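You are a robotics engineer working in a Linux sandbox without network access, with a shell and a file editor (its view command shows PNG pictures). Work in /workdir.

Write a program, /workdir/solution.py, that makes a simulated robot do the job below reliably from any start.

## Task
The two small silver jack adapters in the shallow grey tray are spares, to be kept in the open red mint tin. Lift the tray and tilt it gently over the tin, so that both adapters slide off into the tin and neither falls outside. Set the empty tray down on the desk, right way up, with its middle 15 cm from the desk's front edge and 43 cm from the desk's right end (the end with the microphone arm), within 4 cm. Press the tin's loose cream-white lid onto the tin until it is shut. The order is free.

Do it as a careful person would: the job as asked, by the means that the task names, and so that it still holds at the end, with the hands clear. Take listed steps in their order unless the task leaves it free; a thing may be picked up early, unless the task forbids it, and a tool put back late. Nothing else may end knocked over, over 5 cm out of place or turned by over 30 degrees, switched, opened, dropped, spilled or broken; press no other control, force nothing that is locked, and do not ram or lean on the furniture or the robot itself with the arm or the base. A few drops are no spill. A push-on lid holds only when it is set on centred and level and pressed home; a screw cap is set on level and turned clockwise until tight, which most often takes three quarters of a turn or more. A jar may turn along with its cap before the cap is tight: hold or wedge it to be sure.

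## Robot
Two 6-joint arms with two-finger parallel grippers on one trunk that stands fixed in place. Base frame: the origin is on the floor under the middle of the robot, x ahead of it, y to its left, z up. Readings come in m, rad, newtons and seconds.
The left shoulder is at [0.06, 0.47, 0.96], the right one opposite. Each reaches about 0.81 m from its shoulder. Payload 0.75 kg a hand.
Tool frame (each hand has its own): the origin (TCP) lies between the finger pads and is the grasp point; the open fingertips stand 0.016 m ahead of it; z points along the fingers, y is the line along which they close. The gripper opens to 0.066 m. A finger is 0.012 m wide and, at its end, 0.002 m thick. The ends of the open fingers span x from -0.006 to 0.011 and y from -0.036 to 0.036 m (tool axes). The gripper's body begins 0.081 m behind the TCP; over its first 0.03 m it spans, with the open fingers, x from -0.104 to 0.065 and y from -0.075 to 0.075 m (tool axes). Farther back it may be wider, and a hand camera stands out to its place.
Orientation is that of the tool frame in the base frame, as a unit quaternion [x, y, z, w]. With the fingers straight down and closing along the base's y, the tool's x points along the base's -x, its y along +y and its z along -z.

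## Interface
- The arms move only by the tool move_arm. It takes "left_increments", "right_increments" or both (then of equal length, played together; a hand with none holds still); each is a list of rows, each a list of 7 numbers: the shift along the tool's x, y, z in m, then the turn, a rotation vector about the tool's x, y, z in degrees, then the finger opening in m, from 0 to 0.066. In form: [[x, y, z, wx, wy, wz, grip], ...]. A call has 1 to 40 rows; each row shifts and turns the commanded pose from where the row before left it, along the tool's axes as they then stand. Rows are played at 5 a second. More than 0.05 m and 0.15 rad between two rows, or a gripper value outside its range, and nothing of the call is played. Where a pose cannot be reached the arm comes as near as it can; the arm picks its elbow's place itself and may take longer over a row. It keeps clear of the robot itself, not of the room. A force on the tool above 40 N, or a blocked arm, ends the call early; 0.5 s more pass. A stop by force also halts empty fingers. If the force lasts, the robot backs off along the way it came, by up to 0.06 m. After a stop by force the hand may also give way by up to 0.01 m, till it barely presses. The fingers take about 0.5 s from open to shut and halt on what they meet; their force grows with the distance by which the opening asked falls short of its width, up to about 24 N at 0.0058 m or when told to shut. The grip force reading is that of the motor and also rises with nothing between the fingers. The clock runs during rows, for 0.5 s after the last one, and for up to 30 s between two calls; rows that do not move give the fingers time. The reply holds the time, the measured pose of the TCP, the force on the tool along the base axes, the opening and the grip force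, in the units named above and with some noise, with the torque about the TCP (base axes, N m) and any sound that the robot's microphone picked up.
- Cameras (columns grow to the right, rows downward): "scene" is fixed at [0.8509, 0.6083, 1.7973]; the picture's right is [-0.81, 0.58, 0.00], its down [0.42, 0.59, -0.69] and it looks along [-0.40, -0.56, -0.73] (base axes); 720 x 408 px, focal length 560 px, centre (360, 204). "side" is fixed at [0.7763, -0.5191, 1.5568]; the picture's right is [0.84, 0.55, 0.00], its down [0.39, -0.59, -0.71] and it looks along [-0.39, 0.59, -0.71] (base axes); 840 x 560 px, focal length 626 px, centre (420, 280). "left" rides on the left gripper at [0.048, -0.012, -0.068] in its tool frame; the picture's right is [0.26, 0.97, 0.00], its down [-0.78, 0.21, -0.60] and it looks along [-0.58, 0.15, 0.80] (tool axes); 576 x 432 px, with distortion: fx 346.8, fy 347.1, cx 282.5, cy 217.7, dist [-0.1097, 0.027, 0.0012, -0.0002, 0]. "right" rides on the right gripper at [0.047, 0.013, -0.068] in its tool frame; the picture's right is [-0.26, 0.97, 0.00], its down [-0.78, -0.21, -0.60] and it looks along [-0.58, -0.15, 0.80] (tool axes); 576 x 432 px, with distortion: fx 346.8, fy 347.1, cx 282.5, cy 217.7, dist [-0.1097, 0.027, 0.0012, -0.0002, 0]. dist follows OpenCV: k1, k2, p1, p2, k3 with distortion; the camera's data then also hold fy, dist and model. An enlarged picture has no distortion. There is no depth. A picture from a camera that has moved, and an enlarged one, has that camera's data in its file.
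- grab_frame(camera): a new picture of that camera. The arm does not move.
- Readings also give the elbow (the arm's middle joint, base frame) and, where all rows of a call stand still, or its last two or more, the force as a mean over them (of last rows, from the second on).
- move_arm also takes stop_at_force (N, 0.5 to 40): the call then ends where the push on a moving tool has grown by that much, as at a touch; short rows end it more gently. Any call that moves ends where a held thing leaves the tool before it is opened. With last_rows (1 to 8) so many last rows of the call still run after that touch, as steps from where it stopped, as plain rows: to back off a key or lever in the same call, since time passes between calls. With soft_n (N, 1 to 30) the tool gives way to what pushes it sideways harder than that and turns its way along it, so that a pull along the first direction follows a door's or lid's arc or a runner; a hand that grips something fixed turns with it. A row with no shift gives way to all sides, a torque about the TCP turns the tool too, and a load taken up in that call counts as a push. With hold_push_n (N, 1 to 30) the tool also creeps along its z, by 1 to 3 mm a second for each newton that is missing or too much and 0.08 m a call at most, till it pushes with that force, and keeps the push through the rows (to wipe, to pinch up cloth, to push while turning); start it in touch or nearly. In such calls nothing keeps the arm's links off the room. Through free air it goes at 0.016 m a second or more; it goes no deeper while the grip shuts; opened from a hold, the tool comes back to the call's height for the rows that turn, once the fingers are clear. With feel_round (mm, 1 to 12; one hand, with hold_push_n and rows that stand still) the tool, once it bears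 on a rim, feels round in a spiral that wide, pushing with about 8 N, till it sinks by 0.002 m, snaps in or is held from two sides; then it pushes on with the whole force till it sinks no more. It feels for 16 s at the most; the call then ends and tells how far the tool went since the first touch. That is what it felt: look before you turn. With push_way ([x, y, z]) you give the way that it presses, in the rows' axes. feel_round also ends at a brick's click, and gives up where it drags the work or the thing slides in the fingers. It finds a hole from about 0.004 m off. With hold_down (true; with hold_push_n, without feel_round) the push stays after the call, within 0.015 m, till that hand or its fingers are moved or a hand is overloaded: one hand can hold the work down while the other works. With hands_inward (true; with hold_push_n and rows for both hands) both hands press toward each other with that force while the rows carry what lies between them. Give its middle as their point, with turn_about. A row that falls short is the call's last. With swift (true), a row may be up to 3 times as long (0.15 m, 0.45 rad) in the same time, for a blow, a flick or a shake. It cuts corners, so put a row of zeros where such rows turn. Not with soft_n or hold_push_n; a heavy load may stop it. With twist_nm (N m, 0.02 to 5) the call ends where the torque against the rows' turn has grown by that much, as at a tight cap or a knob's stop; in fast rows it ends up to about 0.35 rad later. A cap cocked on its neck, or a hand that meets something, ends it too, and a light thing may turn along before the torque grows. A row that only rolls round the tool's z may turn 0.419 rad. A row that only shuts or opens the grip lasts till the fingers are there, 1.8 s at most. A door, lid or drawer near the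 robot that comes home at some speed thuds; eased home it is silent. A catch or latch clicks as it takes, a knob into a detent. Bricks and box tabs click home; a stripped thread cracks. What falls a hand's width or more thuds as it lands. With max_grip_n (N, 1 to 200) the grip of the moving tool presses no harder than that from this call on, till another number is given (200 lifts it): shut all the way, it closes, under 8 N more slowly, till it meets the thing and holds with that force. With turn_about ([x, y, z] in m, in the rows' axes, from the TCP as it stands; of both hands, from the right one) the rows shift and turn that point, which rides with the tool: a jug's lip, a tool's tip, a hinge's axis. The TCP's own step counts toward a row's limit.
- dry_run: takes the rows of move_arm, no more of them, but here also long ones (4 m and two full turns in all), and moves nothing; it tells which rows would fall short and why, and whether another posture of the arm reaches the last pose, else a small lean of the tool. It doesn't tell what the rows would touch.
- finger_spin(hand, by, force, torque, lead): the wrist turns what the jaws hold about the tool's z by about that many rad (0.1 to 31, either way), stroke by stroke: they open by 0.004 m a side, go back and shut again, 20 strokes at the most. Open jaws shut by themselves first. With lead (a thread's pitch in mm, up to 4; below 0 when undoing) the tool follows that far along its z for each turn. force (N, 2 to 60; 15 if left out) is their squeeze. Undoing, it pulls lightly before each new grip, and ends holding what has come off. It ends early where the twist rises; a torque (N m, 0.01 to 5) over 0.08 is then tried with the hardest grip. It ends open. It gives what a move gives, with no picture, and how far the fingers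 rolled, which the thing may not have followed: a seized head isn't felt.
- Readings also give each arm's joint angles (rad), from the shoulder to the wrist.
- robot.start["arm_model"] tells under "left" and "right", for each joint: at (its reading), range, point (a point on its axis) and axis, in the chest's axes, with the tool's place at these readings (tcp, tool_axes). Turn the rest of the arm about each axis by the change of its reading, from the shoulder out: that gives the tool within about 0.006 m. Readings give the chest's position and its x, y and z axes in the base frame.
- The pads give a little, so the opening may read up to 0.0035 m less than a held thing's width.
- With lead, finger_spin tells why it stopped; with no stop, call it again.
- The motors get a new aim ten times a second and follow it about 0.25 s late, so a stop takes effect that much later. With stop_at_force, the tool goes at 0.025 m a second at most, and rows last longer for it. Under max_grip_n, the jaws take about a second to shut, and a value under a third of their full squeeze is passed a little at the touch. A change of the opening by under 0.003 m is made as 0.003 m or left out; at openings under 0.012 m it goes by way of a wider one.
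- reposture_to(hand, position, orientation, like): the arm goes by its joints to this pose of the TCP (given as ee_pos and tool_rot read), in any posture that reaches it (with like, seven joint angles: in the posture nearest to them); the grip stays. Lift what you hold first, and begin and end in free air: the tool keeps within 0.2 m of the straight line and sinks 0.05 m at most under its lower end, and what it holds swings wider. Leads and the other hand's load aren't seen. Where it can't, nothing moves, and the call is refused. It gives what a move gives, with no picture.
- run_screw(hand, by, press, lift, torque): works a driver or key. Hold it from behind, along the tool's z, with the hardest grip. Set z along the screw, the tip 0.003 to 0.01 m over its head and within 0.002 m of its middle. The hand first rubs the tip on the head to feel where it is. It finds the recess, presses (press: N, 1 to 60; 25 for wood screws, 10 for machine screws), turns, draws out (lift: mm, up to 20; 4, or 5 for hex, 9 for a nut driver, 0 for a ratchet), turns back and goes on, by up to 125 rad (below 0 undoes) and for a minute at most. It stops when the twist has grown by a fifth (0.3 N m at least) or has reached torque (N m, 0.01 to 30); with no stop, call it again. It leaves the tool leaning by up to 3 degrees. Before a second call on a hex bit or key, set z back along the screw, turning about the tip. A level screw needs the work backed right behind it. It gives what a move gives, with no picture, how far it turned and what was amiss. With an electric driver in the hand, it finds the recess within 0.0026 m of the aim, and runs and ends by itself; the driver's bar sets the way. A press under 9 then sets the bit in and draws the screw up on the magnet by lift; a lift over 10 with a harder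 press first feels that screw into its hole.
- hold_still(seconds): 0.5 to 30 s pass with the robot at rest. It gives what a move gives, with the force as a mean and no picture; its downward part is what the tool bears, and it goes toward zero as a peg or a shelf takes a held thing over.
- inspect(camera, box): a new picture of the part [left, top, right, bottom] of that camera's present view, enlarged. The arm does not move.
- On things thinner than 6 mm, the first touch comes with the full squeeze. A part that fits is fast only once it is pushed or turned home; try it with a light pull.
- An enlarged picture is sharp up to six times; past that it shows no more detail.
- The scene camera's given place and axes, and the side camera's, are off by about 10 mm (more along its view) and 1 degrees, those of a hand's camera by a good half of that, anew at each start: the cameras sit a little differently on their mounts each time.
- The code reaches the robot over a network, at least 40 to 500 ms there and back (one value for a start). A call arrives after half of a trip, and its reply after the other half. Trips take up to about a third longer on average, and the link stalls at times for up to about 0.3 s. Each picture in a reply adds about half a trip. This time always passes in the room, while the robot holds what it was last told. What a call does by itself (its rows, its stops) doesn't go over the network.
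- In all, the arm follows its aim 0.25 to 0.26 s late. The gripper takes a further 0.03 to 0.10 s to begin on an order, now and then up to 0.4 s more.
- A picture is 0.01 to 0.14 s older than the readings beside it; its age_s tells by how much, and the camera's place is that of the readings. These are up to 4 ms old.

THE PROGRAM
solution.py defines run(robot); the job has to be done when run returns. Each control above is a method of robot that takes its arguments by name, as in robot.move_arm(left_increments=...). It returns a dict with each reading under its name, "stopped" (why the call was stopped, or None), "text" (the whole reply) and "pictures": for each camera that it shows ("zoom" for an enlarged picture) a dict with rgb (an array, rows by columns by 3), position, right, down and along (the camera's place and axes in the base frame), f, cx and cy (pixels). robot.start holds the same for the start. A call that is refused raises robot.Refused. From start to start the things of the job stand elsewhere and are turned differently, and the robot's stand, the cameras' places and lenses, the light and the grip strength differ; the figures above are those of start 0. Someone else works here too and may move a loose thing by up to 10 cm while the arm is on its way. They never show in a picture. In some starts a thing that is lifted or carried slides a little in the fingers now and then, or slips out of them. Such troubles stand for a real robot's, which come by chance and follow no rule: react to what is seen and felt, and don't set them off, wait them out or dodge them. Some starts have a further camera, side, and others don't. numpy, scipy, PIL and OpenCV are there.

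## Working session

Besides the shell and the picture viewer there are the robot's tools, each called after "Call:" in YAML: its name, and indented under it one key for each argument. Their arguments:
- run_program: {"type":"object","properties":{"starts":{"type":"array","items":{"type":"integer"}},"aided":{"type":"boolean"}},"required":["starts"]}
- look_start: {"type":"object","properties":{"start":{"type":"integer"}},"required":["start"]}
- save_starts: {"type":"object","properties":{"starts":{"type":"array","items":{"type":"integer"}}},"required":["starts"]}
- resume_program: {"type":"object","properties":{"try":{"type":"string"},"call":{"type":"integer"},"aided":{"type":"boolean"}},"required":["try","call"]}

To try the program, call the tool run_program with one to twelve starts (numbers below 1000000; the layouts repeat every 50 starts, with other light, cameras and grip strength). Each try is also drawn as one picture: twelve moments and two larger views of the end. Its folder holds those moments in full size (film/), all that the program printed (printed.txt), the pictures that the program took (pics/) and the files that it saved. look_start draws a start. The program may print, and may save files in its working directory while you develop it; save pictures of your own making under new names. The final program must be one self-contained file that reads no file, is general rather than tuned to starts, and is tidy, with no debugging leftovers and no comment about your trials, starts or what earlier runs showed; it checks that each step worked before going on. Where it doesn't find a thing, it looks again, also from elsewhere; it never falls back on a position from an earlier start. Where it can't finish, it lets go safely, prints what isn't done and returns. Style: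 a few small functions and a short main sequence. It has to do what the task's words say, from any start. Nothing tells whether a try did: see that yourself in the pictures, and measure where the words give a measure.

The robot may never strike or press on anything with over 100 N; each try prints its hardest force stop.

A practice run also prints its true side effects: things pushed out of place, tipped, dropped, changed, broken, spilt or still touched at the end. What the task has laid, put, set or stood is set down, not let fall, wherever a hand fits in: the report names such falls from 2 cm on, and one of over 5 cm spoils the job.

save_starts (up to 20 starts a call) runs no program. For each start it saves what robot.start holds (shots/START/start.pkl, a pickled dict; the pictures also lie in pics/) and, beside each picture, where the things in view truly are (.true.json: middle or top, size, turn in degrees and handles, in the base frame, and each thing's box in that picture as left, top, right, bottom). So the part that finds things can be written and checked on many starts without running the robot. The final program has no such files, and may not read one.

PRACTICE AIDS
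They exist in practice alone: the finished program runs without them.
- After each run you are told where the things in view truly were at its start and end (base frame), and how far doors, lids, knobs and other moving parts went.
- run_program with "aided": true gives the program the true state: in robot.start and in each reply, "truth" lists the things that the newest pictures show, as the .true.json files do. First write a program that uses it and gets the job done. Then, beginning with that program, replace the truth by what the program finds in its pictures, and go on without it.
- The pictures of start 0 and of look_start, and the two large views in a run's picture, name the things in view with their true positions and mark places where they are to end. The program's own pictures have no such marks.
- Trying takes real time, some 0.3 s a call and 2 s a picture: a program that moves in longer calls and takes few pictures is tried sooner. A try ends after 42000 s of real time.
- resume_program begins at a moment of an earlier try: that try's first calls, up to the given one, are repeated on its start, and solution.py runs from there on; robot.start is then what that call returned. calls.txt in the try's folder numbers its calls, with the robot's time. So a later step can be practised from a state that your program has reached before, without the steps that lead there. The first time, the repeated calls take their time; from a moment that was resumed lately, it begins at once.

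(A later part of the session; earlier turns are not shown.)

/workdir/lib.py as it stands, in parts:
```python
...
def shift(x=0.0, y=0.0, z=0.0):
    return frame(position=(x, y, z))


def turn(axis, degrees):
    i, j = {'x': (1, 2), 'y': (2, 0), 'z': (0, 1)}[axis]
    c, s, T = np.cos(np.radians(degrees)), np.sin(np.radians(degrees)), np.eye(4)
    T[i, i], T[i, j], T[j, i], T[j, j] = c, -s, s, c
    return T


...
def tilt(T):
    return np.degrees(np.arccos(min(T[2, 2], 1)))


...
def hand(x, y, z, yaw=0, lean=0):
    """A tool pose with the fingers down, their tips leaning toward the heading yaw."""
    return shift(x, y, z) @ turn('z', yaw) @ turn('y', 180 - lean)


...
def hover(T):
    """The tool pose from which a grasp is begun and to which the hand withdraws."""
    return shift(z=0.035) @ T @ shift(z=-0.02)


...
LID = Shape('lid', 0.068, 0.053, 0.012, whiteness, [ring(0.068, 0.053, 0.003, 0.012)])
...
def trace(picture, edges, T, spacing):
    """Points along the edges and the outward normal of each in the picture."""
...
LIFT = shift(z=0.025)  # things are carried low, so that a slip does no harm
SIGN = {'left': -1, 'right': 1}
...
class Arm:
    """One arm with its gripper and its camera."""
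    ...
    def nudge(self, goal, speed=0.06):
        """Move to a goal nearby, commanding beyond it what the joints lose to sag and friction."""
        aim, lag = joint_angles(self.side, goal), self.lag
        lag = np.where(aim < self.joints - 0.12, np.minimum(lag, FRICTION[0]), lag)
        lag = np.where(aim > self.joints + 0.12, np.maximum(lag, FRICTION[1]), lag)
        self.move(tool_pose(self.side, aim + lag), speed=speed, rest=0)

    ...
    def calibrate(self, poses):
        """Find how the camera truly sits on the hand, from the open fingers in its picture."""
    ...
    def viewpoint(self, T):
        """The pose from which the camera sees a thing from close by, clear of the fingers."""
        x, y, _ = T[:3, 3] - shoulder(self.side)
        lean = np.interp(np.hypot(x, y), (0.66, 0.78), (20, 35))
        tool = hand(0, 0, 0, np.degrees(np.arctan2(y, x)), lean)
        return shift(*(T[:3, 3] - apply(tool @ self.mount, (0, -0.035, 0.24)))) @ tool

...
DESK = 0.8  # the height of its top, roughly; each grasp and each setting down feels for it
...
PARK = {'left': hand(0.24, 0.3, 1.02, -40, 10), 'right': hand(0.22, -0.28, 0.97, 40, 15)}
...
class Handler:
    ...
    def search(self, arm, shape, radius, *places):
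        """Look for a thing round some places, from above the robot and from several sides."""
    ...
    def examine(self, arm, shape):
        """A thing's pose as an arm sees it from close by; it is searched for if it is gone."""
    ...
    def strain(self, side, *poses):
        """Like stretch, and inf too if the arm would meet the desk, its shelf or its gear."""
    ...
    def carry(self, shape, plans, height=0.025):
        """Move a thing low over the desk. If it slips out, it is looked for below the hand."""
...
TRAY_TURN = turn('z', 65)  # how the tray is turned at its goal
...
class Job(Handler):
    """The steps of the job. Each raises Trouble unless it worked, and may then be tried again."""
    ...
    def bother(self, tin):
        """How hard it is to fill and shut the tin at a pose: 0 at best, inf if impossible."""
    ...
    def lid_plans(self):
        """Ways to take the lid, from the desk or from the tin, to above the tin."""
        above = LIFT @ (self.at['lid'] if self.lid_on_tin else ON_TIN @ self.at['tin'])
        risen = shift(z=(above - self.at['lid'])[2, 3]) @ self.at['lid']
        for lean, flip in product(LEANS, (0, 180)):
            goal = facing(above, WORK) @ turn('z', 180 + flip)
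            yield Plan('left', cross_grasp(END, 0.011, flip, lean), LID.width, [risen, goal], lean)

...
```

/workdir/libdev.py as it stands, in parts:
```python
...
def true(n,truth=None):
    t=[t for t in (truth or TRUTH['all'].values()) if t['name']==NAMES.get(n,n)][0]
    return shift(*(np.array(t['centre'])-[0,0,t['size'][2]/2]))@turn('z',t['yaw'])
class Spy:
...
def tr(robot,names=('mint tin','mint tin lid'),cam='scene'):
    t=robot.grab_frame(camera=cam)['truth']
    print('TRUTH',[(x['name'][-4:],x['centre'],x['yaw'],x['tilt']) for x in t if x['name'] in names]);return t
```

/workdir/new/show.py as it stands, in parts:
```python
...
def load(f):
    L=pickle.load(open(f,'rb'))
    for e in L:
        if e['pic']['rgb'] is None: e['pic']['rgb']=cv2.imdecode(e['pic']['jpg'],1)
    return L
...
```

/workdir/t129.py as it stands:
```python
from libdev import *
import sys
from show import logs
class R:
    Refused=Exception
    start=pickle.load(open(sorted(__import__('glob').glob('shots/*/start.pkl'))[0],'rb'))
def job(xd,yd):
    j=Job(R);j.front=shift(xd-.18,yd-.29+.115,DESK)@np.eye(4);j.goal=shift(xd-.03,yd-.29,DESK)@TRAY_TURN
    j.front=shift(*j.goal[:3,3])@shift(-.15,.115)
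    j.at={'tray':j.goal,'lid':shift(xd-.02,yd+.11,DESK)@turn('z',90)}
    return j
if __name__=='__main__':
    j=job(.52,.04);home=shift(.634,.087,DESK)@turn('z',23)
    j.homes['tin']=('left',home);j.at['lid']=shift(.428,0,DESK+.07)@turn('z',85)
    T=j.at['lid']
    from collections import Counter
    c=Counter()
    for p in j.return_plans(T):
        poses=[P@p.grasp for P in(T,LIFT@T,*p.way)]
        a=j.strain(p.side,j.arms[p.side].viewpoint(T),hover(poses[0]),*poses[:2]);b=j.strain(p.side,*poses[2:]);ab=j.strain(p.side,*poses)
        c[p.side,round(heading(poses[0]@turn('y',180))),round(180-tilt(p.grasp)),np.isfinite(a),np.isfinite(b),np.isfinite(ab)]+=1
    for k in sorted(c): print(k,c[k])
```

View /workdir/runs/069_start200/film.png

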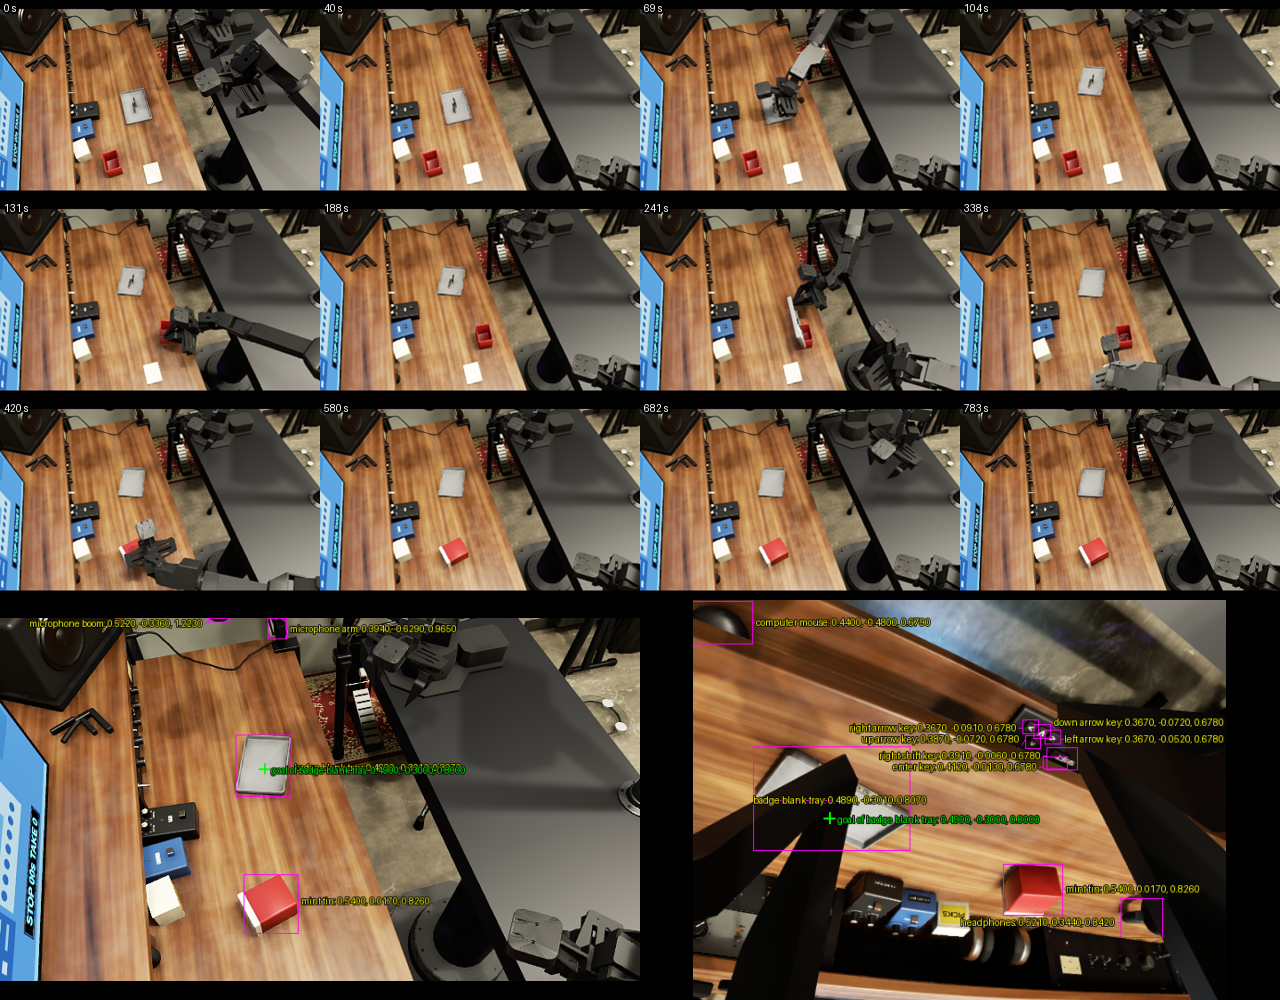

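View /workdir/runs/069_start213/film.png

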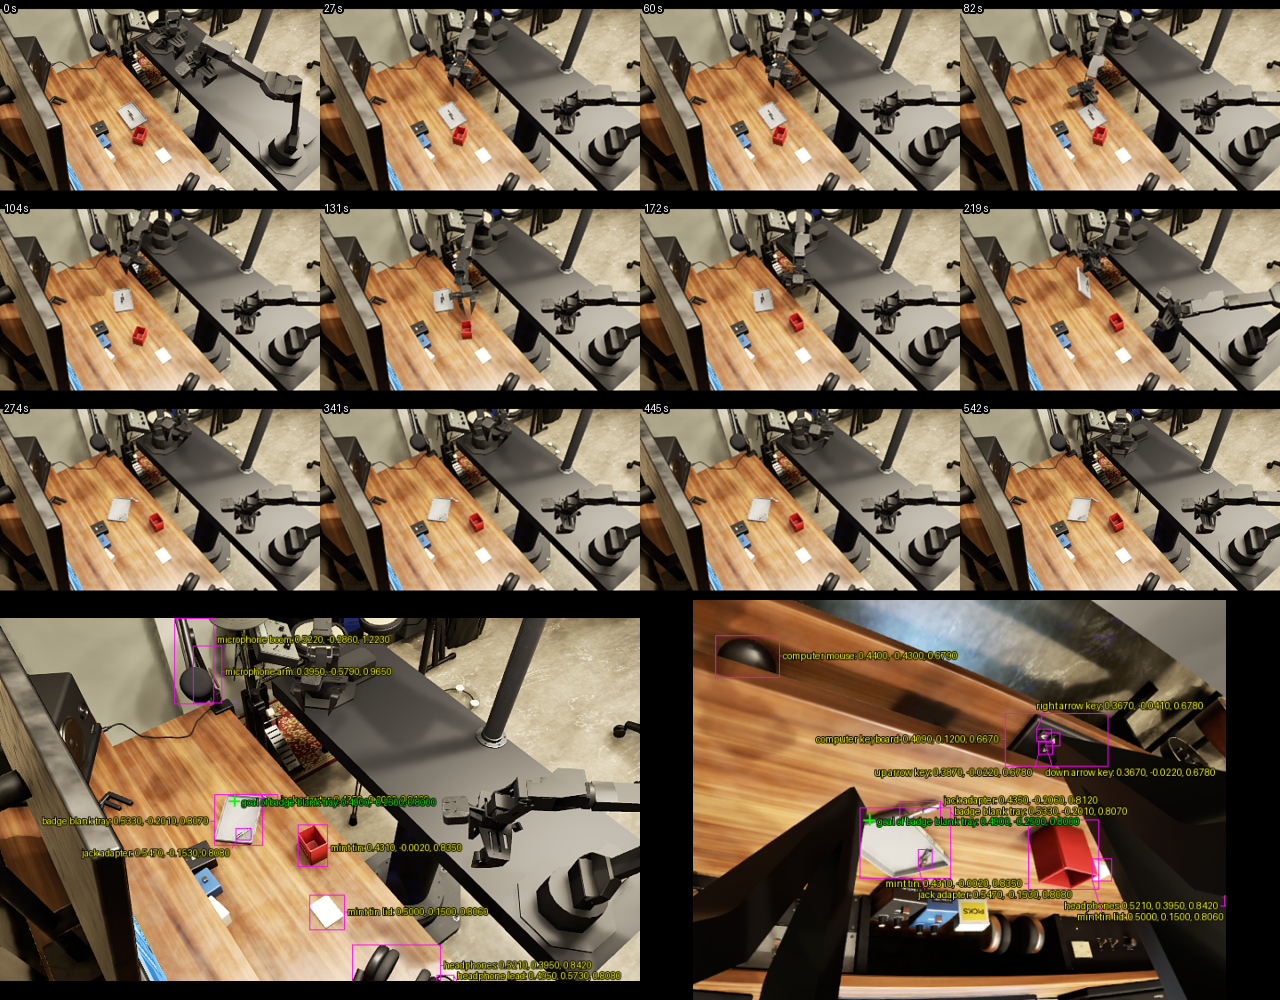

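```bash
cd /workdir; cat t130.py | head -50; cat runs/064_start156/printed.txt; cat > t143.py <<'E'
import glob,re
for d in sorted(glob.glob('runs/0[4-9]*_start*')):
    try: L=open(d+'/trace.txt').read().splitlines()
    except: continue
    last=None
    for l in L:
        if ' took ' in l: last=l
        if 'STOP' in l and 'left the tool' in l and last:
            n=int(l.split()[0])-int(last.split()[0])
            print(d[5:], last.split(' ',1)[1][:60], '| +%d'%n, re.search(r'row \d+',l).group())
E
python3 t143.py | awk '{print}' | sort -k3,3 -s | cut -c1-100
```

```text
from t129 import *
from multiprocessing import Pool
def case(seed):
    r=np.random.default_rng(seed)
    xd,yd=r.choice([.52]),r.choice([-.01,.04,.09]);j=job(xd,yd)
    while True:
        p=np.array([xd+r.uniform(-.12,.13),yd+r.uniform(-.04,.06)]);a=r.uniform(0,6.28);p=p+r.uniform(.05,.1)*np.array([np.cos(a),np.sin(a)])
        home=shift(*p,DESK)@turn('z',r.uniform(-180,180))
        if apart(home,j.at['lid'])>.075 and .08<p[0]-xd<.16 and apart(home,j.goal)>.13: break
    j.at['tin']=home
    if j.bother(home)<25: work=home;f='stay'
    else:
        plan=j.choose(TIN,j.tin_plans())
        if plan is None: return seed,xd,yd,p,heading(home),'nofwd',None,None
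        work=plan.way[-1];f=plan.side
    j.homes['tin']=('left',home);j.at['lid']=ON_TIN@work;steps=[]
    for k in range(4):
        pl=j.choose(LID,j.return_plans(j.at['lid']))
        if pl is None: steps.append('X');break
        miss=inv(ON_TIN@home)@pl.way[-1];j.at['lid']=pl.way[-1]
        ok=norm(miss[:3,3])<.04 and abs(heading(miss))<25
        steps.append(pl.side[0]+('+' if ok else '.'))
        if ok: break
    return seed,xd,yd,p,heading(home),f,round(heading(inv(work)@home)),''.join(steps)
if __name__=='__main__':
    with Pool(2) as P: R=P.map(case,range(300))
    from collections import Counter
    print(Counter((r[5]=='nofwd',r[7]) for r in R))
    for r in R:
        if r[7] is None or r[7][-1]!='+': print(r[0],r[1],r[2],r[3].round(3),round(r[4]),*r[5:])
Trouble: the right arm has stopped in row 4 (right hand): the held thing left the tool; the commanded pose is now the measured one.
Trouble: the right arm has stopped in row 7 (right hand): the held thing left the tool; the commanded pose is now the measured one.
Trouble: the right arm has stopped in row 4 (right hand): the held thing left the tool; the commanded pose is now the measured one.
Trouble: the right arm has stopped in row 1 (right hand): the held thing left the tool; the commanded pose is now the measured one.
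The job is done.
064_start156 took adapter right lean 10 to 495,-285,800/0,0,83 | +3 row 7
064_start156 took adapter right lean 10 to 495,-285,800/0,0,83 | +1 row 4
044_start19 took lid left lean 30 to  | +3 row 1
057_start89 took lid right lean 30 to 325,25,870/0,0,83 | +3 row 7
060_start104 took lid left lean 30 to 436,-40,895/0,0,84 | +2 row 5
062_start130 took lid left lean 30 to 477,19,870/0,0,-8 | +3 row 18
050_start71 took tin left lean 50 to 430,-0,800/0,0,-95 | +4 row 7
043_start8 took tray right lean 25 to 479,-5,947/-65,0,84 | +35 row 7
045_start21 took tray right lean 25 to 483,3,947/-65,0,87 | +6 row 8
045_start24 took tray right lean 20 to 444,-248,800/0,0,65 | +3 row 1
047_start18 took tray right lean 20 to 494,-243,800/0,0,65 | +4 row 5
047_start20 took tray right lean 20 to 392,-209,800/0,0,65 | +4 row 5
047_start8 took tray right lean 20 to 389,-240,800/0,0,65 | +5 row 1
048_start59 took tray right lean 20 to 494,-292,800/0,0,65 | +4 row 9
049_start66 took tray right lean 25 to 475,11,947/-65,-0,87 | +6 row 8
050_start76 took tray right lean 20 to 444,-266,800/0,0,65 | +4 row 8
050_start76 took tray right lean 25 to 480,0,947/-65,0,88 | +4 row 4
057_start104 took tray right lean 25 to 478,-44,947/-65,0,84 | +8 row 5
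057_start104 took tray right lean 20 to 393,-305,800/0,0,65 | +3 row 5
057_start87 took tray right lean 20 to 442,-207,800/0,0,65 | +3 row 5
060_start100 took tray right lean 20 to 490,-301,800/0,0,65 | +4 row 7
060_start100 took tray right lean 25 to 461,-19,947/-65,0,74 | +76 row 10
060_start105 took tray right lean 20 to 491,-304,800/0,0,65 | +4 row 9
060_start109 took tray right lean 25 to 480,5,947/-65,0,86 | +8 row 1
061_start100 took tray right lean 25 to 476,-10,947/-65,0,86 | +5 row 1
061_start100 took tray right lean 25 to 476,-10,947/-65,0,86 | +8 row 5
061_start112 took tray right lean 25 to 477,5,947/-65,-0,87 | +7 row 1
062_start133 took tray right lean 25 to 477,1,947/-65,0,87 | +74 row 9
063_start136 took tray right lean 25 to 480,-1,947/-65,0,85 | +8 row 1
063_start138 took tray right lean 25 to 467,-12,947/-65,0,85 | +7 row 8
063_start150 took tray right lean 20 to 488,-300,800/0,0,65 | +4 row 7
063_start153 took tray right lean 20 to 443,-248,800/0,0,65 | +4 row 6
063_start154 took tray right lean 25 to 480,-44,947/-65,0,85 | +4 row 4
064_start151 took tray right lean 25 to 477,-4,947/-65,0,92 | +5 row 1
064_start156 took tray right lean 25 to 482,-24,947/-65,0,86 | +9 row 4
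064_start156 took tray right lean 20 to 440,-303,800/0,0,65 | +5 row 1
064_start159 took tray right lean 25 to 484,11,947/-65,0,87 | +4 row 4
064_start164 took tray right lean 20 to 443,-252,800/0,0,65 | +4 row 8
067_start94 took tray right lean 20 to 390,-245,800/0,0,65 | +4 row 9
```

```bash
cd /workdir; cat t129.py | head -24; cat > t144.py <<'E'
from t129 import *
j=job(0.47,-0.01)
j.at['tin']=shift(0.432,-0.032,DESK)@turn('z',-89)
print('bother',j.bother(j.at['tin']))
for dx,dy,da in product((0,-.008,.008),(0,-.008,.008),(0,-5,5)):
    j.at['tin']=shift(0.432+dx,-0.032+dy,DESK)@turn('z',-89+da)
    out=[]
    for pl in j.lid_plans():
        T=j.at['lid'];poses=[P@pl.grasp for P in (T,LIFT@T,*pl.way)]
        view=j.arms['left'].viewpoint(T)
        out.append(j.strain('left',view,hover(poses[0]),*poses))
    if dx==0: print(dx,dy,da,round(j.bother(j.at['tin']),0),np.round(out))
E
python3 t144.py
```

```text
from libdev import *
import sys
from show import logs
class R:
    Refused=Exception
    start=pickle.load(open(sorted(__import__('glob').glob('shots/*/start.pkl'))[0],'rb'))
def job(xd,yd):
    j=Job(R);j.front=shift(xd-.18,yd-.29+.115,DESK)@np.eye(4);j.goal=shift(xd-.03,yd-.29,DESK)@TRAY_TURN
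    j.front=shift(*j.goal[:3,3])@shift(-.15,.115)
    j.at={'tray':j.goal,'lid':shift(xd-.02,yd+.11,DESK)@turn('z',90)}
    return j
if __name__=='__main__':
    j=job(.52,.04);home=shift(.634,.087,DESK)@turn('z',23)
    j.homes['tin']=('left',home);j.at['lid']=shift(.428,0,DESK+.07)@turn('z',85)
    T=j.at['lid']
    from collections import Counter
    c=Counter()
    for p in j.return_plans(T):
        poses=[P@p.grasp for P in(T,LIFT@T,*p.way)]
        a=j.strain(p.side,j.arms[p.side].viewpoint(T),hover(poses[0]),*poses[:2]);b=j.strain(p.side,*poses[2:]);ab=j.strain(p.side,*poses)
        c[p.side,round(heading(poses[0]@turn('y',180))),round(180-tilt(p.grasp)),np.isfinite(a),np.isfinite(b),np.isfinite(ab)]+=1
    for k in sorted(c): print(k,c[k])
bother 0
0 0 0 0 [inf inf inf 12. inf inf inf inf inf inf]
0 0 -5 2.0 [inf inf inf 20. inf inf inf inf inf inf]
0 0 5 0 [inf inf inf  9. inf inf inf inf inf inf]
0 -0.008 0 1.0 [inf inf inf 21. inf inf inf inf inf inf]
0 -0.008 -5 4.0 [inf inf inf 35. inf inf inf inf inf inf]
0 -0.008 5 0 [inf inf inf 12. inf inf inf inf inf inf]
0 0.008 0 0 [inf inf inf  9. inf inf inf inf inf inf]
0 0.008 -5 0 [inf inf inf 12. inf inf inf inf inf inf]
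0 0.008 5 0 [inf inf inf  6. inf inf inf inf inf inf]
```

```bash
cd /workdir; cat > t145.py <<'E'
import glob,re,collections
c=collections.Counter();n=0;le=collections.Counter()
for d in sorted(glob.glob('runs/0[3-9]*_start*')):
    try: t=open(d+'/trace.txt').read()
    except: continue
    m=re.findall(r"STEP (\w+) \w+ .*\('lid', '(-?\d+),(-?\d+),(\d+)', (-?\d+)\)",t)
    if not m: continue
    n+=1
    for s,x,y,z,a in m:
        if z=='800' and (int(x)%50 or int(y)%50 or a!='-90'): print(d,s,x,y,a); break
    if d>='runs/057':
        for l in re.findall(r'took lid left lean (\d+) to \S+,89\d/',t): le[l]+=1
print(n,le)
E
python3 t145.py; python3 - <<'E'
import json,glob
for f in glob.glob('/workdir/shots/3/pics/*.true.json'):
    for t in json.load(open(f))['things']:
        if 'headphones'==t['name']: print(t)
E
```

```text
runs/033_start18 shut_tin 495 152 -82
runs/036_start25 shut_tin 541 87 -96
runs/060_start100 shut_tin 526 71 -86
runs/060_start109 fill_tin 499 100 -91
runs/062_start131 fill_tin 441 100 -126
181 Counter({'20': 63, '30': 24, '50': 5, '40': 1, '10': 1})
{'name': 'headphones', 'centre': [0.471, 0.394, 0.842], 'size': [0.178, 0.194, 0.09], 'yaw': -70.0, 'tilt': 1, 'foot_top_z': [0.796, 0.889], 'box': [607, 242, 718, 339]}
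{'name': 'headphones', 'centre': [0.471, 0.394, 0.842], 'size': [0.178, 0.194, 0.09], 'yaw': -70.0, 'tilt': 1, 'foot_top_z': [0.796, 0.889]}
{'name': 'headphones', 'centre': [0.471, 0.394, 0.842], 'size': [0.178, 0.194, 0.09], 'yaw': -70.0, 'tilt': 1, 'foot_top_z': [0.796, 0.889]}
{'name': 'headphones', 'centre': [0.471, 0.394, 0.842], 'size': [0.178, 0.194, 0.09], 'yaw': -70.0, 'tilt': 1, 'foot_top_z': [0.796, 0.889], 'box': [385, 190, 524, 284]}
```

```bash
cd /workdir; awk '$2>385 && $2<440 {printf "%s:%s:%s ", $1,$2,substr($4,1,4)}' runs/069_start200/calls.txt; echo; cat mk.sh; ls; sed -n 1,200p src/*log*.py 2>/dev/null | head -120
```

```text
308:385.2:move 309:385.9:move 310:386.7:move 311:387.5:move 312:388.3:move 313:389.1:move 314:389.9:move 315:390.7:move 316:391.6:move 317:392.4:move 318:393.2:move 319:394.2:move 320:395.6:move 321:397.4:move 322:399.6:move 323:399.7:grab 324:399.9:insp 325:402.5:move 326:402.6:grab 327:402.8:insp 328:406.4:move 329:406.5:insp 330:407.8:move 331:408.7:move 332:409.4:move 333:410.4:move 334:410.5:insp 335:411.4:move 336:412.2:move 337:413.4:move 338:415.0:move 339:416.6:move 340:417.4:move 341:418.2:move 342:420.4:move 343:422.0:move 344:423.8:move 345:427.8:move 346:431.1:move 347:431.2:grab 348:431.5:insp 349:431.9:insp 350:432.2:insp 351:432.6:insp 352:436.2:move 353:436.3:grab 354:436.7:insp 355:437.0:insp 356:437.2:insp 357:437.6:insp 358:438.0:insp 359:439.4:move 360:439.6:grab 361:439.9:insp 
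#!/bin/bash
cd /workdir; cat src/[a-z]_*.py > lib.py
if [ -n "$1" ]; then cat lib.py src/dev.py src/$1.py > solution.py; else cp lib.py solution.py; fi
cat lib.py src/dev.py > libdev.py
python3 -c "import solution"
above.pkl
brief.sh
cal.pkl
cals.pkl
core.py
desks.pkl
dev.py
e1.py
ed.py
exp1.py
exp2.py
exp3.py
exp4.py
kin.py
kin0.py
lay.py
lib.py
libdev.py
lint.py
marks.pkl
mk.sh
moves.txt
new
pick.py
pics
pours.py
poursim.py
runs
scan.py
setlid.pkl
sheet.py
shots
show.py
showlog.py
solution.py
src
src_v1
src_v10
src_v11
src_v12
src_v13
src_v14
src_v2
src_v3
src_v4
src_v5
src_v6
src_v7
src_v8
src_v9
start0
t1.py
t10.py
t100.py
t101.py
t102.py
t103.py
t104.py
t105.py
t106.py
t107.py
t108.py
t109.py
t11.py
t110.py
t111.py
t112.py
t113.py
t114.py
t115.py
t116.py
t117.py
t118.py
t119.py
t12.py
t120.py
t121.py
t122.py
t123.py
t124.py
t125.py
t126.pkl
t126.py
t127.py
t128.py
t129.py
t13.py
t130.py
t131.py
t14.py
t140.py
t141.py
t142.py
t143.py
t144.py
t145.py
t15.py
t16.py
t17.py
t18.py
t19.py
t2.py
t20.py
t21.py
t22.py
t23.py
t24.py
t25.py
t26.py
t27.py
t28.py
t29.py
t3.py
t30.py
t31.py
t32.py
t33.py
t34.py
t35.py
t36.py
t37.py
t38.py
t38b.py
t39.py
t4.py
t40.py
t41.py
t42.py
t43.py
t44.py
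t45.py
t46.py
t47.py
t48.py
t49.py
t5.py
t50.py
t51.py
t52.py
t53.py
t54.py
t55.py
t56.py
t57.py
t58.py
t59.py
t6.py
t60.py
t61.py
t62.py
t63.py
t64.py
t65.py
t66.py
t67.py
t68.py
t69.py
t7.py
t70.py
t72.py
t73.py
t74.py
t75.py
t76.py
t77.py
t78.py
t79.py
t8.py
t80.py
t81.py
t82.py
t83.py
t84.py
t85.py
t86.py
t87.py
t88.py
t89.py
t9.py
t90.py
t91.py
t92.py
t93.py
t94.py
t95.py
t96.py
t97.py
t98.py
t99.py
tab.py
trace.txt
v
vis.py
wide.py

import sys,traceback,time
_fit,_marks,_run,_corner,_refine=fit,adapters_along,run,desk_corner,refine
OUT=open('trace.txt','w')
def say(*a): print(TRUTH.get('call'),*a,file=OUT,flush=True)
def mm(v): return ','.join('%.0f'%(x*1000) for x in v)
def show(T): return mm(T[:3,3])+'/'+','.join('%.0f'%a for a in Rotation.from_matrix(T[:3,:3]).as_euler('xyz',degrees=True))
def fit(picture,shape,guess,span=0.02,turns=(0,),axis='z',sway=0.08,hidden=None,shown=0.2):
    T,q=_fit(picture,shape,guess,span,turns,axis,sway,hidden,shown)
    f=sys._getframe(3);tag=f.f_code.co_name if f.f_code.co_name!='find' else f.f_back.f_code.co_name
    name='tilted' if shape is TILTED_TRAY else shape.name
    keep(tag,picture,T=T,shape=name,seen=q,guess=guess,span=span,turns=turns,sway=sway,hidden=hidden,call=TRUTH['call'])
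    try: t=true(shape.name);e='E %s/%.0f'%(mm(apply(T,(0,0,shape.height/2))-apply(t,(0,0,shape.height/2))),heading(inv(facing(t,T))@T))
    except Exception: e=''
    say('#%d'%(len(LOG)-1),tag,name,'%.2f'%q,show(T),'G',mm((T-guess)[:3,3]),e)
    return T,q
_fingers=fit_fingers
def fit_fingers(picture,tool,opening):
    T,q=_fingers(picture,tool,opening)
    keep('cal',picture,seen=q,tool=T);say('#%d'%(len(LOG)-1),'cal %.2f'%q,mm((inv(picture.pose)@tool-inv(picture.pose)@T)[:3,3]))
    return T,q
def probe(eye,angle):
    t=eye.robot.grab_frame(camera='left').get('truth')
    if not t: return
    g=lambda n:[x for x in t if x['name']==n]
    if not(g('mint tin') and g('badge blank tray')): return
    tin=facing(true('tin',t),WORK);tr_=g('badge blank tray')[0];th=tr_['tilt'];c=apply(inv(tin),tr_['centre']);R=turn('x',-th)
    lip=c+apply(R,(0,.0475,.007));low=c[2]+min(apply(R,(0,.05,.007))[2],apply(R,(0,.05,-.007))[2])-.07
    say('POUR',angle,th,'tin',mm(tin[:2,3]),'lip',mm(lip[:2]),'gap',mm([low]),'ad',[mm(apply(inv(tin),x['centre'])) for x in g('jack adapter')])
_bar=spot_adapter
def spot_adapter(picture,near,radius):
    try: T=_bar(picture,near,radius)
    except Trouble: keep('bar',picture);say('#%d'%(len(LOG)-1),'bar none');raise
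    keep('bar',picture,T=T,shape='adapter');say('#%d'%(len(LOG)-1),'bar',show(T));return T
def adapters_along(picture,tray):
    m=_marks(picture,tray);keep('marks',picture,T=tray,shape='tray',seen=m[0] if m else 0);say('#%d'%(len(LOG)-1),'marks',m and mm(m));return m
_below=reddish_below
def reddish_below(picture,lid):
    r=_below(picture,lid);keep('below',picture,T=lid,shape='lid',seen=r);say('#%d'%(len(LOG)-1),'below',r);return r
_red=red_unchanged
def red_unchanged(a,b):
    r=_red(a,b);say('red_unchanged %.2f'%r);return r
_rings=holds_two
def holds_two(picture,tin):
    n=_rings(picture,tin);keep('above',picture,T=tin,shape='tin',seen=n);say('#%d'%(len(LOG)-1),'rings',n);return n
_sight=sight
def sight(arm,shape,guess,least,span=0.02,**o):
    if shape is TILTED_TRAY: probe(arm,sys._getframe(1).f_locals['angle'])
    return _sight(arm,shape,guess,least,span,**o)
def desk_corner(picture,tray):
    keep('desk',picture,T=tray,shape='tray');return _corner(picture,tray)
def wrap(cls,name,after=None):
    f=getattr(cls,name)
    def g(s,*a,**k):
        try: r=f(s,*a,**k)
        except Trouble as t: say(name,'TROUBLE',t);raise
        if after: after(s,r,*a,**k)
        return r
    g.__name__=name;setattr(cls,name,g)
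def state():
    return [(n,mm(true(n)[:3,3]),round(heading(true(n)))) for n in('tin','lid') if NAMES[n] in TRUTH['all']]
wrap(Arm,'touch_down',lambda s,r,goal,*a:say('touch',s.side,mm((s.pose-goal)[:3,3]),round(s.reading[s.side+'_contact_force'][2])))
wrap(Arm,'grip',lambda s,r,w:say('grip',s.side,s.width))
wrap(Arm,'press',lambda s,r:say('press',s.reading['stopped']))
MOV=open('moves.txt','w')
def mv(s,r,*a,**k):
    f=sys._getframe(3);n=f.f_code.co_name+'<'+f.f_back.f_code.co_name+'<'+f.f_back.f_back.f_code.co_name
    print(TRUTH['call'],s.side[0],n,'pose',','.join('%.1f'%(x*1000) for x in s.pose[:3,3]),'cmd-pose',mm((s.command-s.pose)[:3,3]),'F',np.round(s.reading[s.side+'_contact_force']).astype(int).tolist(),'q',np.degrees(s.reading[s.side+'_joint angles']).round().astype(int).tolist(),'lag',s.lag.round(1).tolist(),'w',s.width,file=MOV,flush=True)
wrap(Arm,'move',mv)
wrap(Arm,'anchor',lambda s,r:say('ANCHOR',s.side,mm(s.pose[:3,3]),mm((s.command-s.pose)[:3,3]),sys._getframe(6).f_code.co_name))
_move=Arm.move
def move(s,*poses,**k):
    if s.side=='right' and poses and 'studio desk' in TRUTH['all']:
        P=[s.command,*poses];way=[T for A,B in zip(P,P[1:]) for T in between(A,B,.02)]
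        g=cdist(np.vstack([forearm('right',T) for T in way]),MICROPHONE+np.r_[TRUTH['all']['studio desk']['top']]-(.18,.172,0)).min()
        if g<.088: say('MIC',round(g*1000),sys._getframe(1).f_code.co_name)
    return _move(s,*poses,**k)
Arm.move=move
wrap(Job,'take',lambda s,r,shape,p:say('took',shape.name,r[0].side,'lean %.0f'%(180-tilt(r[0].grasp)),'to',show(r[0].way[-1]) if r[0].way else ''))
def deskrel(): return mm(true('tray')[:2,3]-np.array(TRUTH['all']['studio desk']['top'][:2])+[.18,.72]) if 'studio desk' in TRUTH['all'] else ''
wrap(Job,'view_desk',lambda s,r,*a:say('DESK',a[1:],'tray rel',show(inv(r[1])@r[0]),'true',deskrel()))
wrap(Job,'examine_tray',lambda s,r:say('TRAY miss',s.goal is not None and show(inv(s.goal)@s.at['tray']),'true',deskrel()))
wrap(Job,'attempt',lambda s,r,step,*a:say('==== STEP',step.__name__,r,state()))
def lidprobe(s,r,*a):
    t=s.arms['left'].robot.grab_frame(camera='left').get('truth')
    if t:
        try: say('LIDON',show(inv(facing(true('tin',t),WORK))@facing(true('lid',t),WORK)))
        except Exception: pass
wrap(Job,'set_lid',lidprobe)
wrap(Arm,'play',lambda s,r,*a: r and say('STOP',s.side,'elbow %.0f'%s.joints[2],r[:80]))
def run(robot):
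    try: _run(Spy(robot))
    finally: dump()
```

```bash
cd /workdir; cat > exp5.py <<'E'
import numpy as np
from scipy.spatial.transform import Rotation
SPEED=0.08
def show(tag,r):
    t={x['name']:x for x in r.get('truth',[])}.get('mint tin')
    print(tag,r['time_s'],r['left_ee_pos'],r['left_width'],t and (t['centre'],t['tilt']),r['stopped'] and r['stopped'][:60])
def run(robot):
    r=robot.start
    R=Rotation.from_quat(r['left_tool_rot']).as_matrix()
    print(R.round(2).tolist())
    show('start',{**r,'truth':robot.grab_frame(camera='scene')['truth']})
    way=np.array([0.19,0.044,0]);n=int(np.linalg.norm(way)/(SPEED/5))+1
    rows=[[*(R.T@way/n),0,0,0,0]]*n
    for k in range(0,n,40):
        r=robot.move_arm(left_increments=[[float(x) for x in q] for q in rows[k:k+40]])
        show('moved',{**r,'truth':robot.grab_frame(camera='scene')['truth']})
        if r['stopped']: break
    r=robot.hold_still(seconds=1);show('later',{**r,'truth':robot.grab_frame(camera='scene')['truth']})
E
cp exp5.py solution.py
```

```text
(no output)
```

Call:
resume_program:
  try: "069_start200"
  call: 341
  aided: true

```text
start 200: the program ran to its end; ended at 422 s after 5 calls; force stops 0; side effects: red tin tipped; red tin was pushed out of place; picture: runs/070_start200/film.png
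truly, at the start (base frame, m): badge blank tray middle [0.5, -0.18, 0.807], turned -90.0 degrees; mint tin middle [0.623, 0.044, 0.835], turned 93.0 degrees; jack adapter middle [0.5, -0.196, 0.809], turned -90.0 degrees; jack adapter middle [0.509, -0.171, 0.809], turned -90.0 degrees; studio desk top [0.52, -0.01, 0.8], turned -90.0 degrees; microphone boom middle [0.522, -0.336, 1.223], turned to 45.0 degrees (shut -5.0, open 45.0); mint tin lid middle [0.5, 0.1, 0.806], turned -90.0 degrees; headphones middle [0.521, 0.344, 0.842], turned -70.0 degrees
truly, at the end (base frame, m): badge blank tray middle [0.489, -0.301, 0.807], turned -109.0 degrees; mint tin middle [0.413, 0.003, 0.826], turned 90.0 degrees; jack adapter middle [0.437, 0.009, 0.807], turned 90.0 degrees; jack adapter middle [0.406, 0.006, 0.808], turned 63.0 degrees; studio desk top [0.52, -0.01, 0.8], turned -90.0 degrees; mint tin lid middle [0.371, 0.003, 0.827], turned -90.0 degrees; pick box lid middle [0.72, -0.035, 0.849], turned -78.0 degrees; pick box middle [0.72, -0.035, 0.823], turned -78.0 degrees; chorus pedal footswitch middle [0.696, -0.118, 0.847], slid to -0.0 (shut 0.0, open 0.004); apostrophe key middle [0.412, 0.02, 0.678], slid to -0.0 (shut 0.0, open 0.002); enter key middle [0.412, -0.013, 0.678], slid to -0.0 (shut 0.0, open 0.002); right shift key middle [0.391, -0.006, 0.678], slid to -0.0 (shut 0.0, open 0.002); computer keyboard middle [0.409, 0.07, 0.667], turned -90.0 degrees; gate pedal footswitch middle [0.666, -0.192, 0.847], slid to -0.0 (shut 0.0, open 0.004); right alt key middle [0.367, 0.034, 0.678], slid to -0.0 (shut 0.0, open 0.002); right control key middle [0.367, 0.004, 0.678], slid to -0.0 (shut 0.0, open 0.002)
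truly, parts that move: microphone boom turns from -5 (shut) to 45 (open) degrees: 45 at the start, 45 to 45 on the way, 45 at the end; left alt key slides from 0 (shut) to 2 (open) mm: -0 at the start, -0 to -0 on the way, -0 at the end; function key slides from 0 (shut) to 2 (open) mm: -0 at the start, -0 to -0 on the way, -0 at the end; left control key slides from 0 (shut) to 2 (open) mm: -0 at the start, -0 to -0 on the way, -0 at the end; space bar slides from 0 (shut) to 2 (open) mm: -0 at the start, -0 to -0 on the way, -0 at the end; right alt key slides from 0 (shut) to 2 (open) mm: -0 at the start, -0 to -0 on the way, -0 at the end; right arrow key slides from 0 (shut) to 2 (open) mm: -0 at the start, -0 to -0 on the way, -0 at the end; down arrow key slides from 0 (shut) to 2 (open) mm: -0 at the start, -0 to -0 on the way, -0 at the end
[[0.06, 1.0, -0.07], [0.62, -0.09, -0.78], [-0.79, -0.0, -0.62]]
start 418.2 [0.4348, 0.0066, 0.9085] 0.0519 ([0.43, -0.004, 0.862], 0) None
moved 420.3 [0.5015, 0.0218, 0.9323] 0.0 ([0.413, 0.003, 0.826], 89) stopped in row 5 (left hand): the held thing left the tool; 
later 422.1 [0.5016, 0.0218, 0.9325] 0.0 ([0.413, 0.003, 0.826], 89) None
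```

```bash
cd /workdir; ls src; cat src/dev.py; for f in src/*.py; do case $f in src/[a-e]_*|src/dev.py|src/log.py) ;; *) echo "--- $f"; head -c 900 $f;; esac; done | head -90
```

```text
a_geometry.py
b_vision.py
c_arm.py
d_steps.py
dev.py
e_job.py
exp10.py
exp11.py
exp12.py
exp13.py
exp14.py
exp15.py
exp16.py
exp17.py
exp18.py
exp19.py
exp20.py
exp5.py
exp6.py
exp7.py
exp8.py
exp9.py
log.py
tmp13.py


# ---- dev
import pickle
np.set_printoptions(precision=4,suppress=True,linewidth=200)
LOG=[];TRUTH={}
def show(T): return 'mm %s deg %s'%((T[:3,3]*1000).round(1),Rotation.from_matrix(T[:3,:3]).as_euler('xyz',degrees=True).round(1))
NAMES={'tin':'mint tin','lid':'mint tin lid','tray':'badge blank tray'}
def true(n,truth=None):
    t=[t for t in (truth or TRUTH['all'].values()) if t['name']==NAMES.get(n,n)][0]
    return shift(*(np.array(t['centre'])-[0,0,t['size'][2]/2]))@turn('z',t['yaw'])
class Spy:
    def __init__(s,robot):
        s.robot=robot;s.start=robot.start;s.Refused=robot.Refused;TRUTH['all']={};s.note(robot.start);s.n=0
    def note(s,r):
        for t in r.get('truth') or []: TRUTH['all'][t['name']]=t
        if r.get('truth'): TRUTH['last']=r['truth']
        for k,p in (r.get('pictures') or {}).items(): TRUTH['pic']=p
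        TRUTH['time']=r.get('time_s')
        for line in r.get('text','').split('\n'):
            if 'say' in globals() and any(w in line.lower() for w in ('click','thud','sound','heard','slip')): say('SOUND',line[:200])
    def __getattr__(s,k):
        f=getattr(s.robot,k)
        def g(**a):
            r=f(**a);s.note(r);s.n+=1;TRUTH['call']=s.n;return r
        return g
def keep(tag,picture,**k): LOG.append(dict(tag=tag,pic=TRUTH['pic'],pose=picture.pose,truth=dict(TRUTH['all']),last=TRUTH.get('last'),**k))
def dump():
    for e in LOG: e['pic']=dict(e['pic'],rgb=None,jpg=cv2.imencode('.jpg',e['pic']['rgb'],[cv2.IMWRITE_JPEG_QUALITY,97,cv2.IMWRITE_JPEG_SAMPLING_FACTOR,cv2.IMWRITE_JPEG_SAMPLING_FACTOR_444])[1])
    pickle.dump(LOG,open('log.pkl','wb'))
def tr(robot,names=('mint tin','mint tin lid'),cam='scene'):
    t=robot.grab_frame(camera=cam)['truth']
    print('TRUTH',[(x['name'][-4:],x['centre'],x['yaw'],x['tilt']) for x in t if x['name'] in names]);return t
--- src/exp10.py

def run(robot):
    S='right';out=[]
    arm=object.__new__(Arm);arm.robot,arm.side,arm.opening,arm.trail=robot,S,0,[];arm.reading=robot.hold_still(seconds=.5);arm.command=arm.pose
    def st():
        t=[x for x in robot.grab_frame(camera=S)['truth'] if x['name']=='badge blank tray']
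        if t: d=(np.array(t[0]['centre'])-arm.pose[:3,3])*1000;out.append('z%.0f:%.0f,%.0f,%.0f/%d/w%.1f'%(t[0]['centre'][2]*1000,*d,t[0]['tilt'],arm.width*1000))
    st();P=arm.pose
    try:
        for k in range(1,5): arm.settle(shift(z=.007*k)@P);st()
        P=arm.pose
        for k in range(1,20): arm.nudge(shift(y=-.012*k if k<10 else -.012*(20-k))@P,speed=.08);st()
    except Trouble as t: print(t);st()
    print(*out)
--- src/exp11.py

def run(robot):
    robot=Spy(robot);robot.start=dict(robot.hold_still(seconds=.5),pictures={s:robot.grab_frame(camera=s)["pictures"][s] for s in SIGN});job=Job(robot)
    t=true('tin',robot.grab_frame(camera='scene')['truth']);print(show(t))
    for side,yaw in (('right',0),('left',180)):
        arm=job.use(side);arm.opening=OPEN
        arm.move(arm.viewpoint(t@shift(z=.035)))
        P=shift(*t[:3,3])@shift(z=.22)@turn('z',yaw)@turn('x',180)@inv(arm.mount)
        arm.move(P);arm.settle(P,.004,.01);arm.move(rest=2)
        p=arm.look();keep('above',p)
        p=arm.look(TIN,t,.02);T,q=fit(p,TIN,t,.02);keep('above',p,T=T,shape='tin',seen=q);print(q,show(T))
    dump()
--- src/exp12.py
VIEWS={'B':((.19,.2,.21),(0,-.02,.15)),'C':((.11,.26,.19),(0,-.02,.15)),'D':((.24,.15,.24),(0,-.03,.16))}
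def tilt_tray(self,home,along):
    eye,arm=self.arms['left'],self.arms['right']
    place,grasp=facing(self.at['tin'],WORK),POUR_GRASP;p0=place
    go=lambda v:eye.move(eye.aimed(apply(p0,VIEWS[v][0]),apply(p0,VIEWS[v][1])),rest=2)
    tins={}
    for v in VIEWS: go(v);tins[v]=find(eye,TIN,p0,.05)
    place=shift(z=home[2,3]-DESK+.01)@facing(self.right_tin,WORK)
    arm.lift()
    arm.follow(*(T@grasp for T in pour_way(home,place,TILTS[0])[1:]))
    for k,angle in enumerate(TILTS):
        goal=place@pouring(angle,along)@grasp
        arm.nudge(goal,speed=.05 if angle<80 else .025);arm.settle(goal,within=.003);arm.move(rest=2)
        for v in list(VIEWS)[::1 if k%2 else -1]:
            if angle in (70,93,114) and v!='B': continue
            go(v)
            pt=eye.look(TIN,tins[--- src/exp13.py
def run(robot):
    robot=Spy(robot);robot.start=dict(robot.hold_still(seconds=.5),pictures={s:robot.grab_frame(camera=s)["pictures"][s] for s in SIGN});robot.grab_frame(camera='scene');job=Job(robot)
    try:
        job.clear()
        for side, spots in (('right', (0.19, 0.23, 0.15)), ('left', (0.29, 0.25, 0.33))):
            job.arms[side].calibrate(hand(x, -0.21 * SIGN[side], 1.08, -20, 5) for x in spots)
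        job.corner=shift(.25,-.679,.8);job.tray_from_afar=shift(.386,-.248,.8)@turn('z',66)
        job.at={'tray':shift(.389,-.251,.8)@turn('z',66),'tin':shift(.435,-.002,.8)@turn('z',-95),'lid':shift(.402,.145,.8)@turn('z',-89)}
        job.front=shift(.243,-.13,.8);job.tilted=True;job.along=[.016,-.004]
        job.homes['tin']=('left',shift(.536,.095,.8)@turn('z',-3))
        for s in (job.fill_tin,job.place_tray,job.shut_tin,job.return_tin):
            if not job.attempt(s,4--- src/exp14.py
def run(robot):
    robot.start=dict(robot.hold_still(seconds=.5),pictures={s:robot.grab_frame(camera=s)["pictures"][s] for s in SIGN});arm=Arm(robot,'right')
    def rep(t): print(t,'cmd-pose',((arm.command-arm.pose)[:3,3]*1000).round(1),'q',arm.joints.round(),arm.reading['stopped'],'|',arm.reading['text'].split('\n')[0][:400],[k for k in arm.reading if not k.startswith(('left','right'))])
    home=hand(.2,-.25,1.1,20,0);arm.move(home);rep('home')
    arm.move(arm.aimed((.12,.09,1.15),(.43,0,.8)),rest=2);rep('far');print(arm.reading['text'][:900])
    arm.move(home);rep('home')
    arm.reading=robot.reposture_to(hand='right',position=home[:3,3].tolist(),orientation=Rotation.from_matrix(home[:3,:3]).as_quat().tolist());arm.command=home;rep('repost')
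    arm.move(shift(y=-.05)@home);rep('a');arm.move(home);rep('b')
--- src/exp15.py

def run(robot):
    for cam in ('right','scene','side','left'):
        try:
            r=robot.grab_frame(camera=cam)
            cv2.imwrite(f'x_{cam}.png',r['pictures'][cam]['rgb'][...,::-1])
        except Exception as e: print(cam,e)
    r=robot.inspect(camera='right',box=[130,170,430,395]);cv2.imwrite('x_zr.png',r['pictures']['zoom']['rgb'][...,::-1])
    r=robot.inspect(camera='scene',box=[260,250,420,345]);cv2.imwrite('x_zs.png',r['pictures']['zoom']['rgb'][...,::-1])
    print([ (t['name'],t['centre'],t['yaw'],t['tilt']) for t in r['truth'] if 'mint' in t['name']])
    r=robot.move_arm(right_increments=[[0,0,0,0,0,0,0]]*4);print(r['text'])
    r=robot.inspect(camera='right',box=[130,170,430,395]);cv2.imwrite('x_zr2.png',r['pictures']['zoom']['rgb'][...,::-1])
    r=robot.inspect(camera='scene',box=[260,250,420,345]);cv2.imwrite('x_zs2.png',r['pictures']['zoom']['rgb'][...,::-1--- src/exp16.py

def run(robot):
    robot.start['pictures']=robot.grab_frame(camera='right')['pictures']
    arm=Arm(robot,'right');arm.opening=0
    # the command stood this far from the pose
    arm.command=tool_pose('right',arm.joints+np.array([0.2,0.8,0.5,-0.7,-0.9,0.5]))
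    print(arm.width,arm.push,arm.pose[:3,3])
    arm.move(rest=4);print('wait',arm.width,arm.push,arm.pose[:3,3])
    arm.nudge(shift(z=0.002)@arm.pose);print('nudge',arm.width,arm.push,arm.pose[:3,3],arm.lag)
    arm.move(rest=4);print('wait',arm.width,arm.push,arm.pose[:3,3],arm.lag)
```

```bash
cd /workdir; cat > src/exp21.py <<'E'

HEIGHT,SPEED,STEP=0.025,0.04,None
def follow(self,*poses):
    for pose in poses:
        self.nudge(pose,speed=SPEED);self.trail.append(pose)
Arm.follow=follow
_lift=Arm.lift
def lift(s,h):
    _lift(s,h);tr(s.robot,('mint tin',));print('lean',180-tilt(s.pose),s.pose[:3,3],s.lag)
Arm.lift=lift
def run(robot):
    robot=Spy(robot);robot.start=dict(robot.hold_still(seconds=.5),pictures={s:robot.grab_frame(camera=s)["pictures"][s] for s in SIGN});job=Job(robot)
    job.arms['left'].calibrate(hand(x,.21,1.08,-20,5) for x in (0.29,0.25,0.33))
    job.goal=shift(.49,-.3,.8)@TRAY_TURN;job.front=shift(.34,-.185,.8)
    job.at={'tray':job.goal,'tin':shift(.43,0,.8)@turn('z',85),'lid':shift(.43,0,.87)@turn('z',-95)}
    job.homes['tin']=('left',shift(.628,.044,.8)@turn('z',93));job.ear.shut=True
    job.arms['right'].command=PARK['right']
    job.examine(job.arms['left'],LID)
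    try: job.carry(LID,partial(job.return_plans,job.at['lid']),HEIGHT)
    except Trouble as t: print(str(t)[:70],job.arms['left'].pose[:3,3])
    robot.hold_still(seconds=1);tr(robot,('mint tin',))
E
./mk.sh exp21
```

```text
(no output)
```

Call:
resume_program:
  try: "069_start200"
  call: 324
  aided: true

```text
start 200: the program ran to its end; ended at 455 s after 43 calls; force stops 0; side effects: red tin was pushed out of place; picture: runs/071_start200/film.png
truly, at the start (base frame, m): badge blank tray middle [0.5, -0.18, 0.807], turned -90.0 degrees; mint tin middle [0.623, 0.044, 0.835], turned 93.0 degrees; jack adapter middle [0.5, -0.196, 0.809], turned -90.0 degrees; jack adapter middle [0.509, -0.171, 0.809], turned -90.0 degrees; studio desk top [0.52, -0.01, 0.8], turned -90.0 degrees; microphone boom middle [0.522, -0.336, 1.223], turned to 45.0 degrees (shut -5.0, open 45.0); mint tin lid middle [0.5, 0.1, 0.806], turned -90.0 degrees; headphones middle [0.521, 0.344, 0.842], turned -70.0 degrees
truly, at the end (base frame, m): badge blank tray middle [0.489, -0.301, 0.807], turned -109.0 degrees; mint tin middle [0.421, 0.014, 0.835], turned -1.0 degrees; jack adapter middle [0.426, 0.026, 0.808], turned 1.0 degrees; jack adapter middle [0.418, 0.006, 0.808], turned 19.0 degrees; studio desk top [0.52, -0.01, 0.8], turned -90.0 degrees; mint tin lid middle [0.421, 0.014, 0.876], turned 180.0 degrees; computer keyboard middle [0.409, 0.07, 0.667], turned -90.0 degrees; headphones middle [0.521, 0.344, 0.842], turned -70.0 degrees; chorus pedal footswitch middle [0.696, -0.118, 0.847], slid to -0.0 (shut 0.0, open 0.004); keyboard tray middle [0.6, -0.013, 0.649], slid to 0.0 (shut 0.0, open 0.26); pick box lid middle [0.72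, -0.035, 0.849], turned -78.0 degrees; pick box middle [0.72, -0.035, 0.823], turned -78.0 degrees; gate pedal footswitch middle [0.666, -0.192, 0.847], slid to -0.0 (shut 0.0, open 0.004); chorus pedal middle [0.73, -0.115, 0.82], turned -86.0 degrees; gate pedal middle [0.7, -0.195, 0.82], turned -95.0 degrees; chorus pedal level knob middle [0.763, -0.098, 0.848], turned to 108.0 degrees (shut 0.0, open 270.0)
truly, parts that move: microphone boom turns from -5 (shut) to 45 (open) degrees: 45 at the start, 45 to 45 on the way, 45 at the end; left alt key slides from 0 (shut) to 2 (open) mm: -0 at the start, -0 to -0 on the way, -0 at the end; function key slides from 0 (shut) to 2 (open) mm: -0 at the start, -0 to -0 on the way, -0 at the end; left control key slides from 0 (shut) to 2 (open) mm: -0 at the start, -0 to -0 on the way, -0 at the end; space bar slides from 0 (shut) to 2 (open) mm: -0 at the start, -0 to -0 on the way, -0 at the end; right alt key slides from 0 (shut) to 2 (open) mm: -0 at the start, -0 to -0 on the way, -0 at the end; right arrow key slides from 0 (shut) to 2 (open) mm: -0 at the start, -0 to -0 on the way, -0 at the end; down arrow key slides from 0 (shut) to 2 (open) mm: -0 at the start, -0 to -0 on the way, -0 at the end
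TRUTH [(' tin', [0.427, -0.003, 0.861], 84.0, 0)]
lean 34.81594612281586 [ 0.43   -0.0141  0.9054] [ 0.1683 -2.0054 -0.8121  0.0127 -0.0747  0.2763]
TRUTH [(' tin', [0.421, 0.014, 0.835], -1.0, 0)]
```

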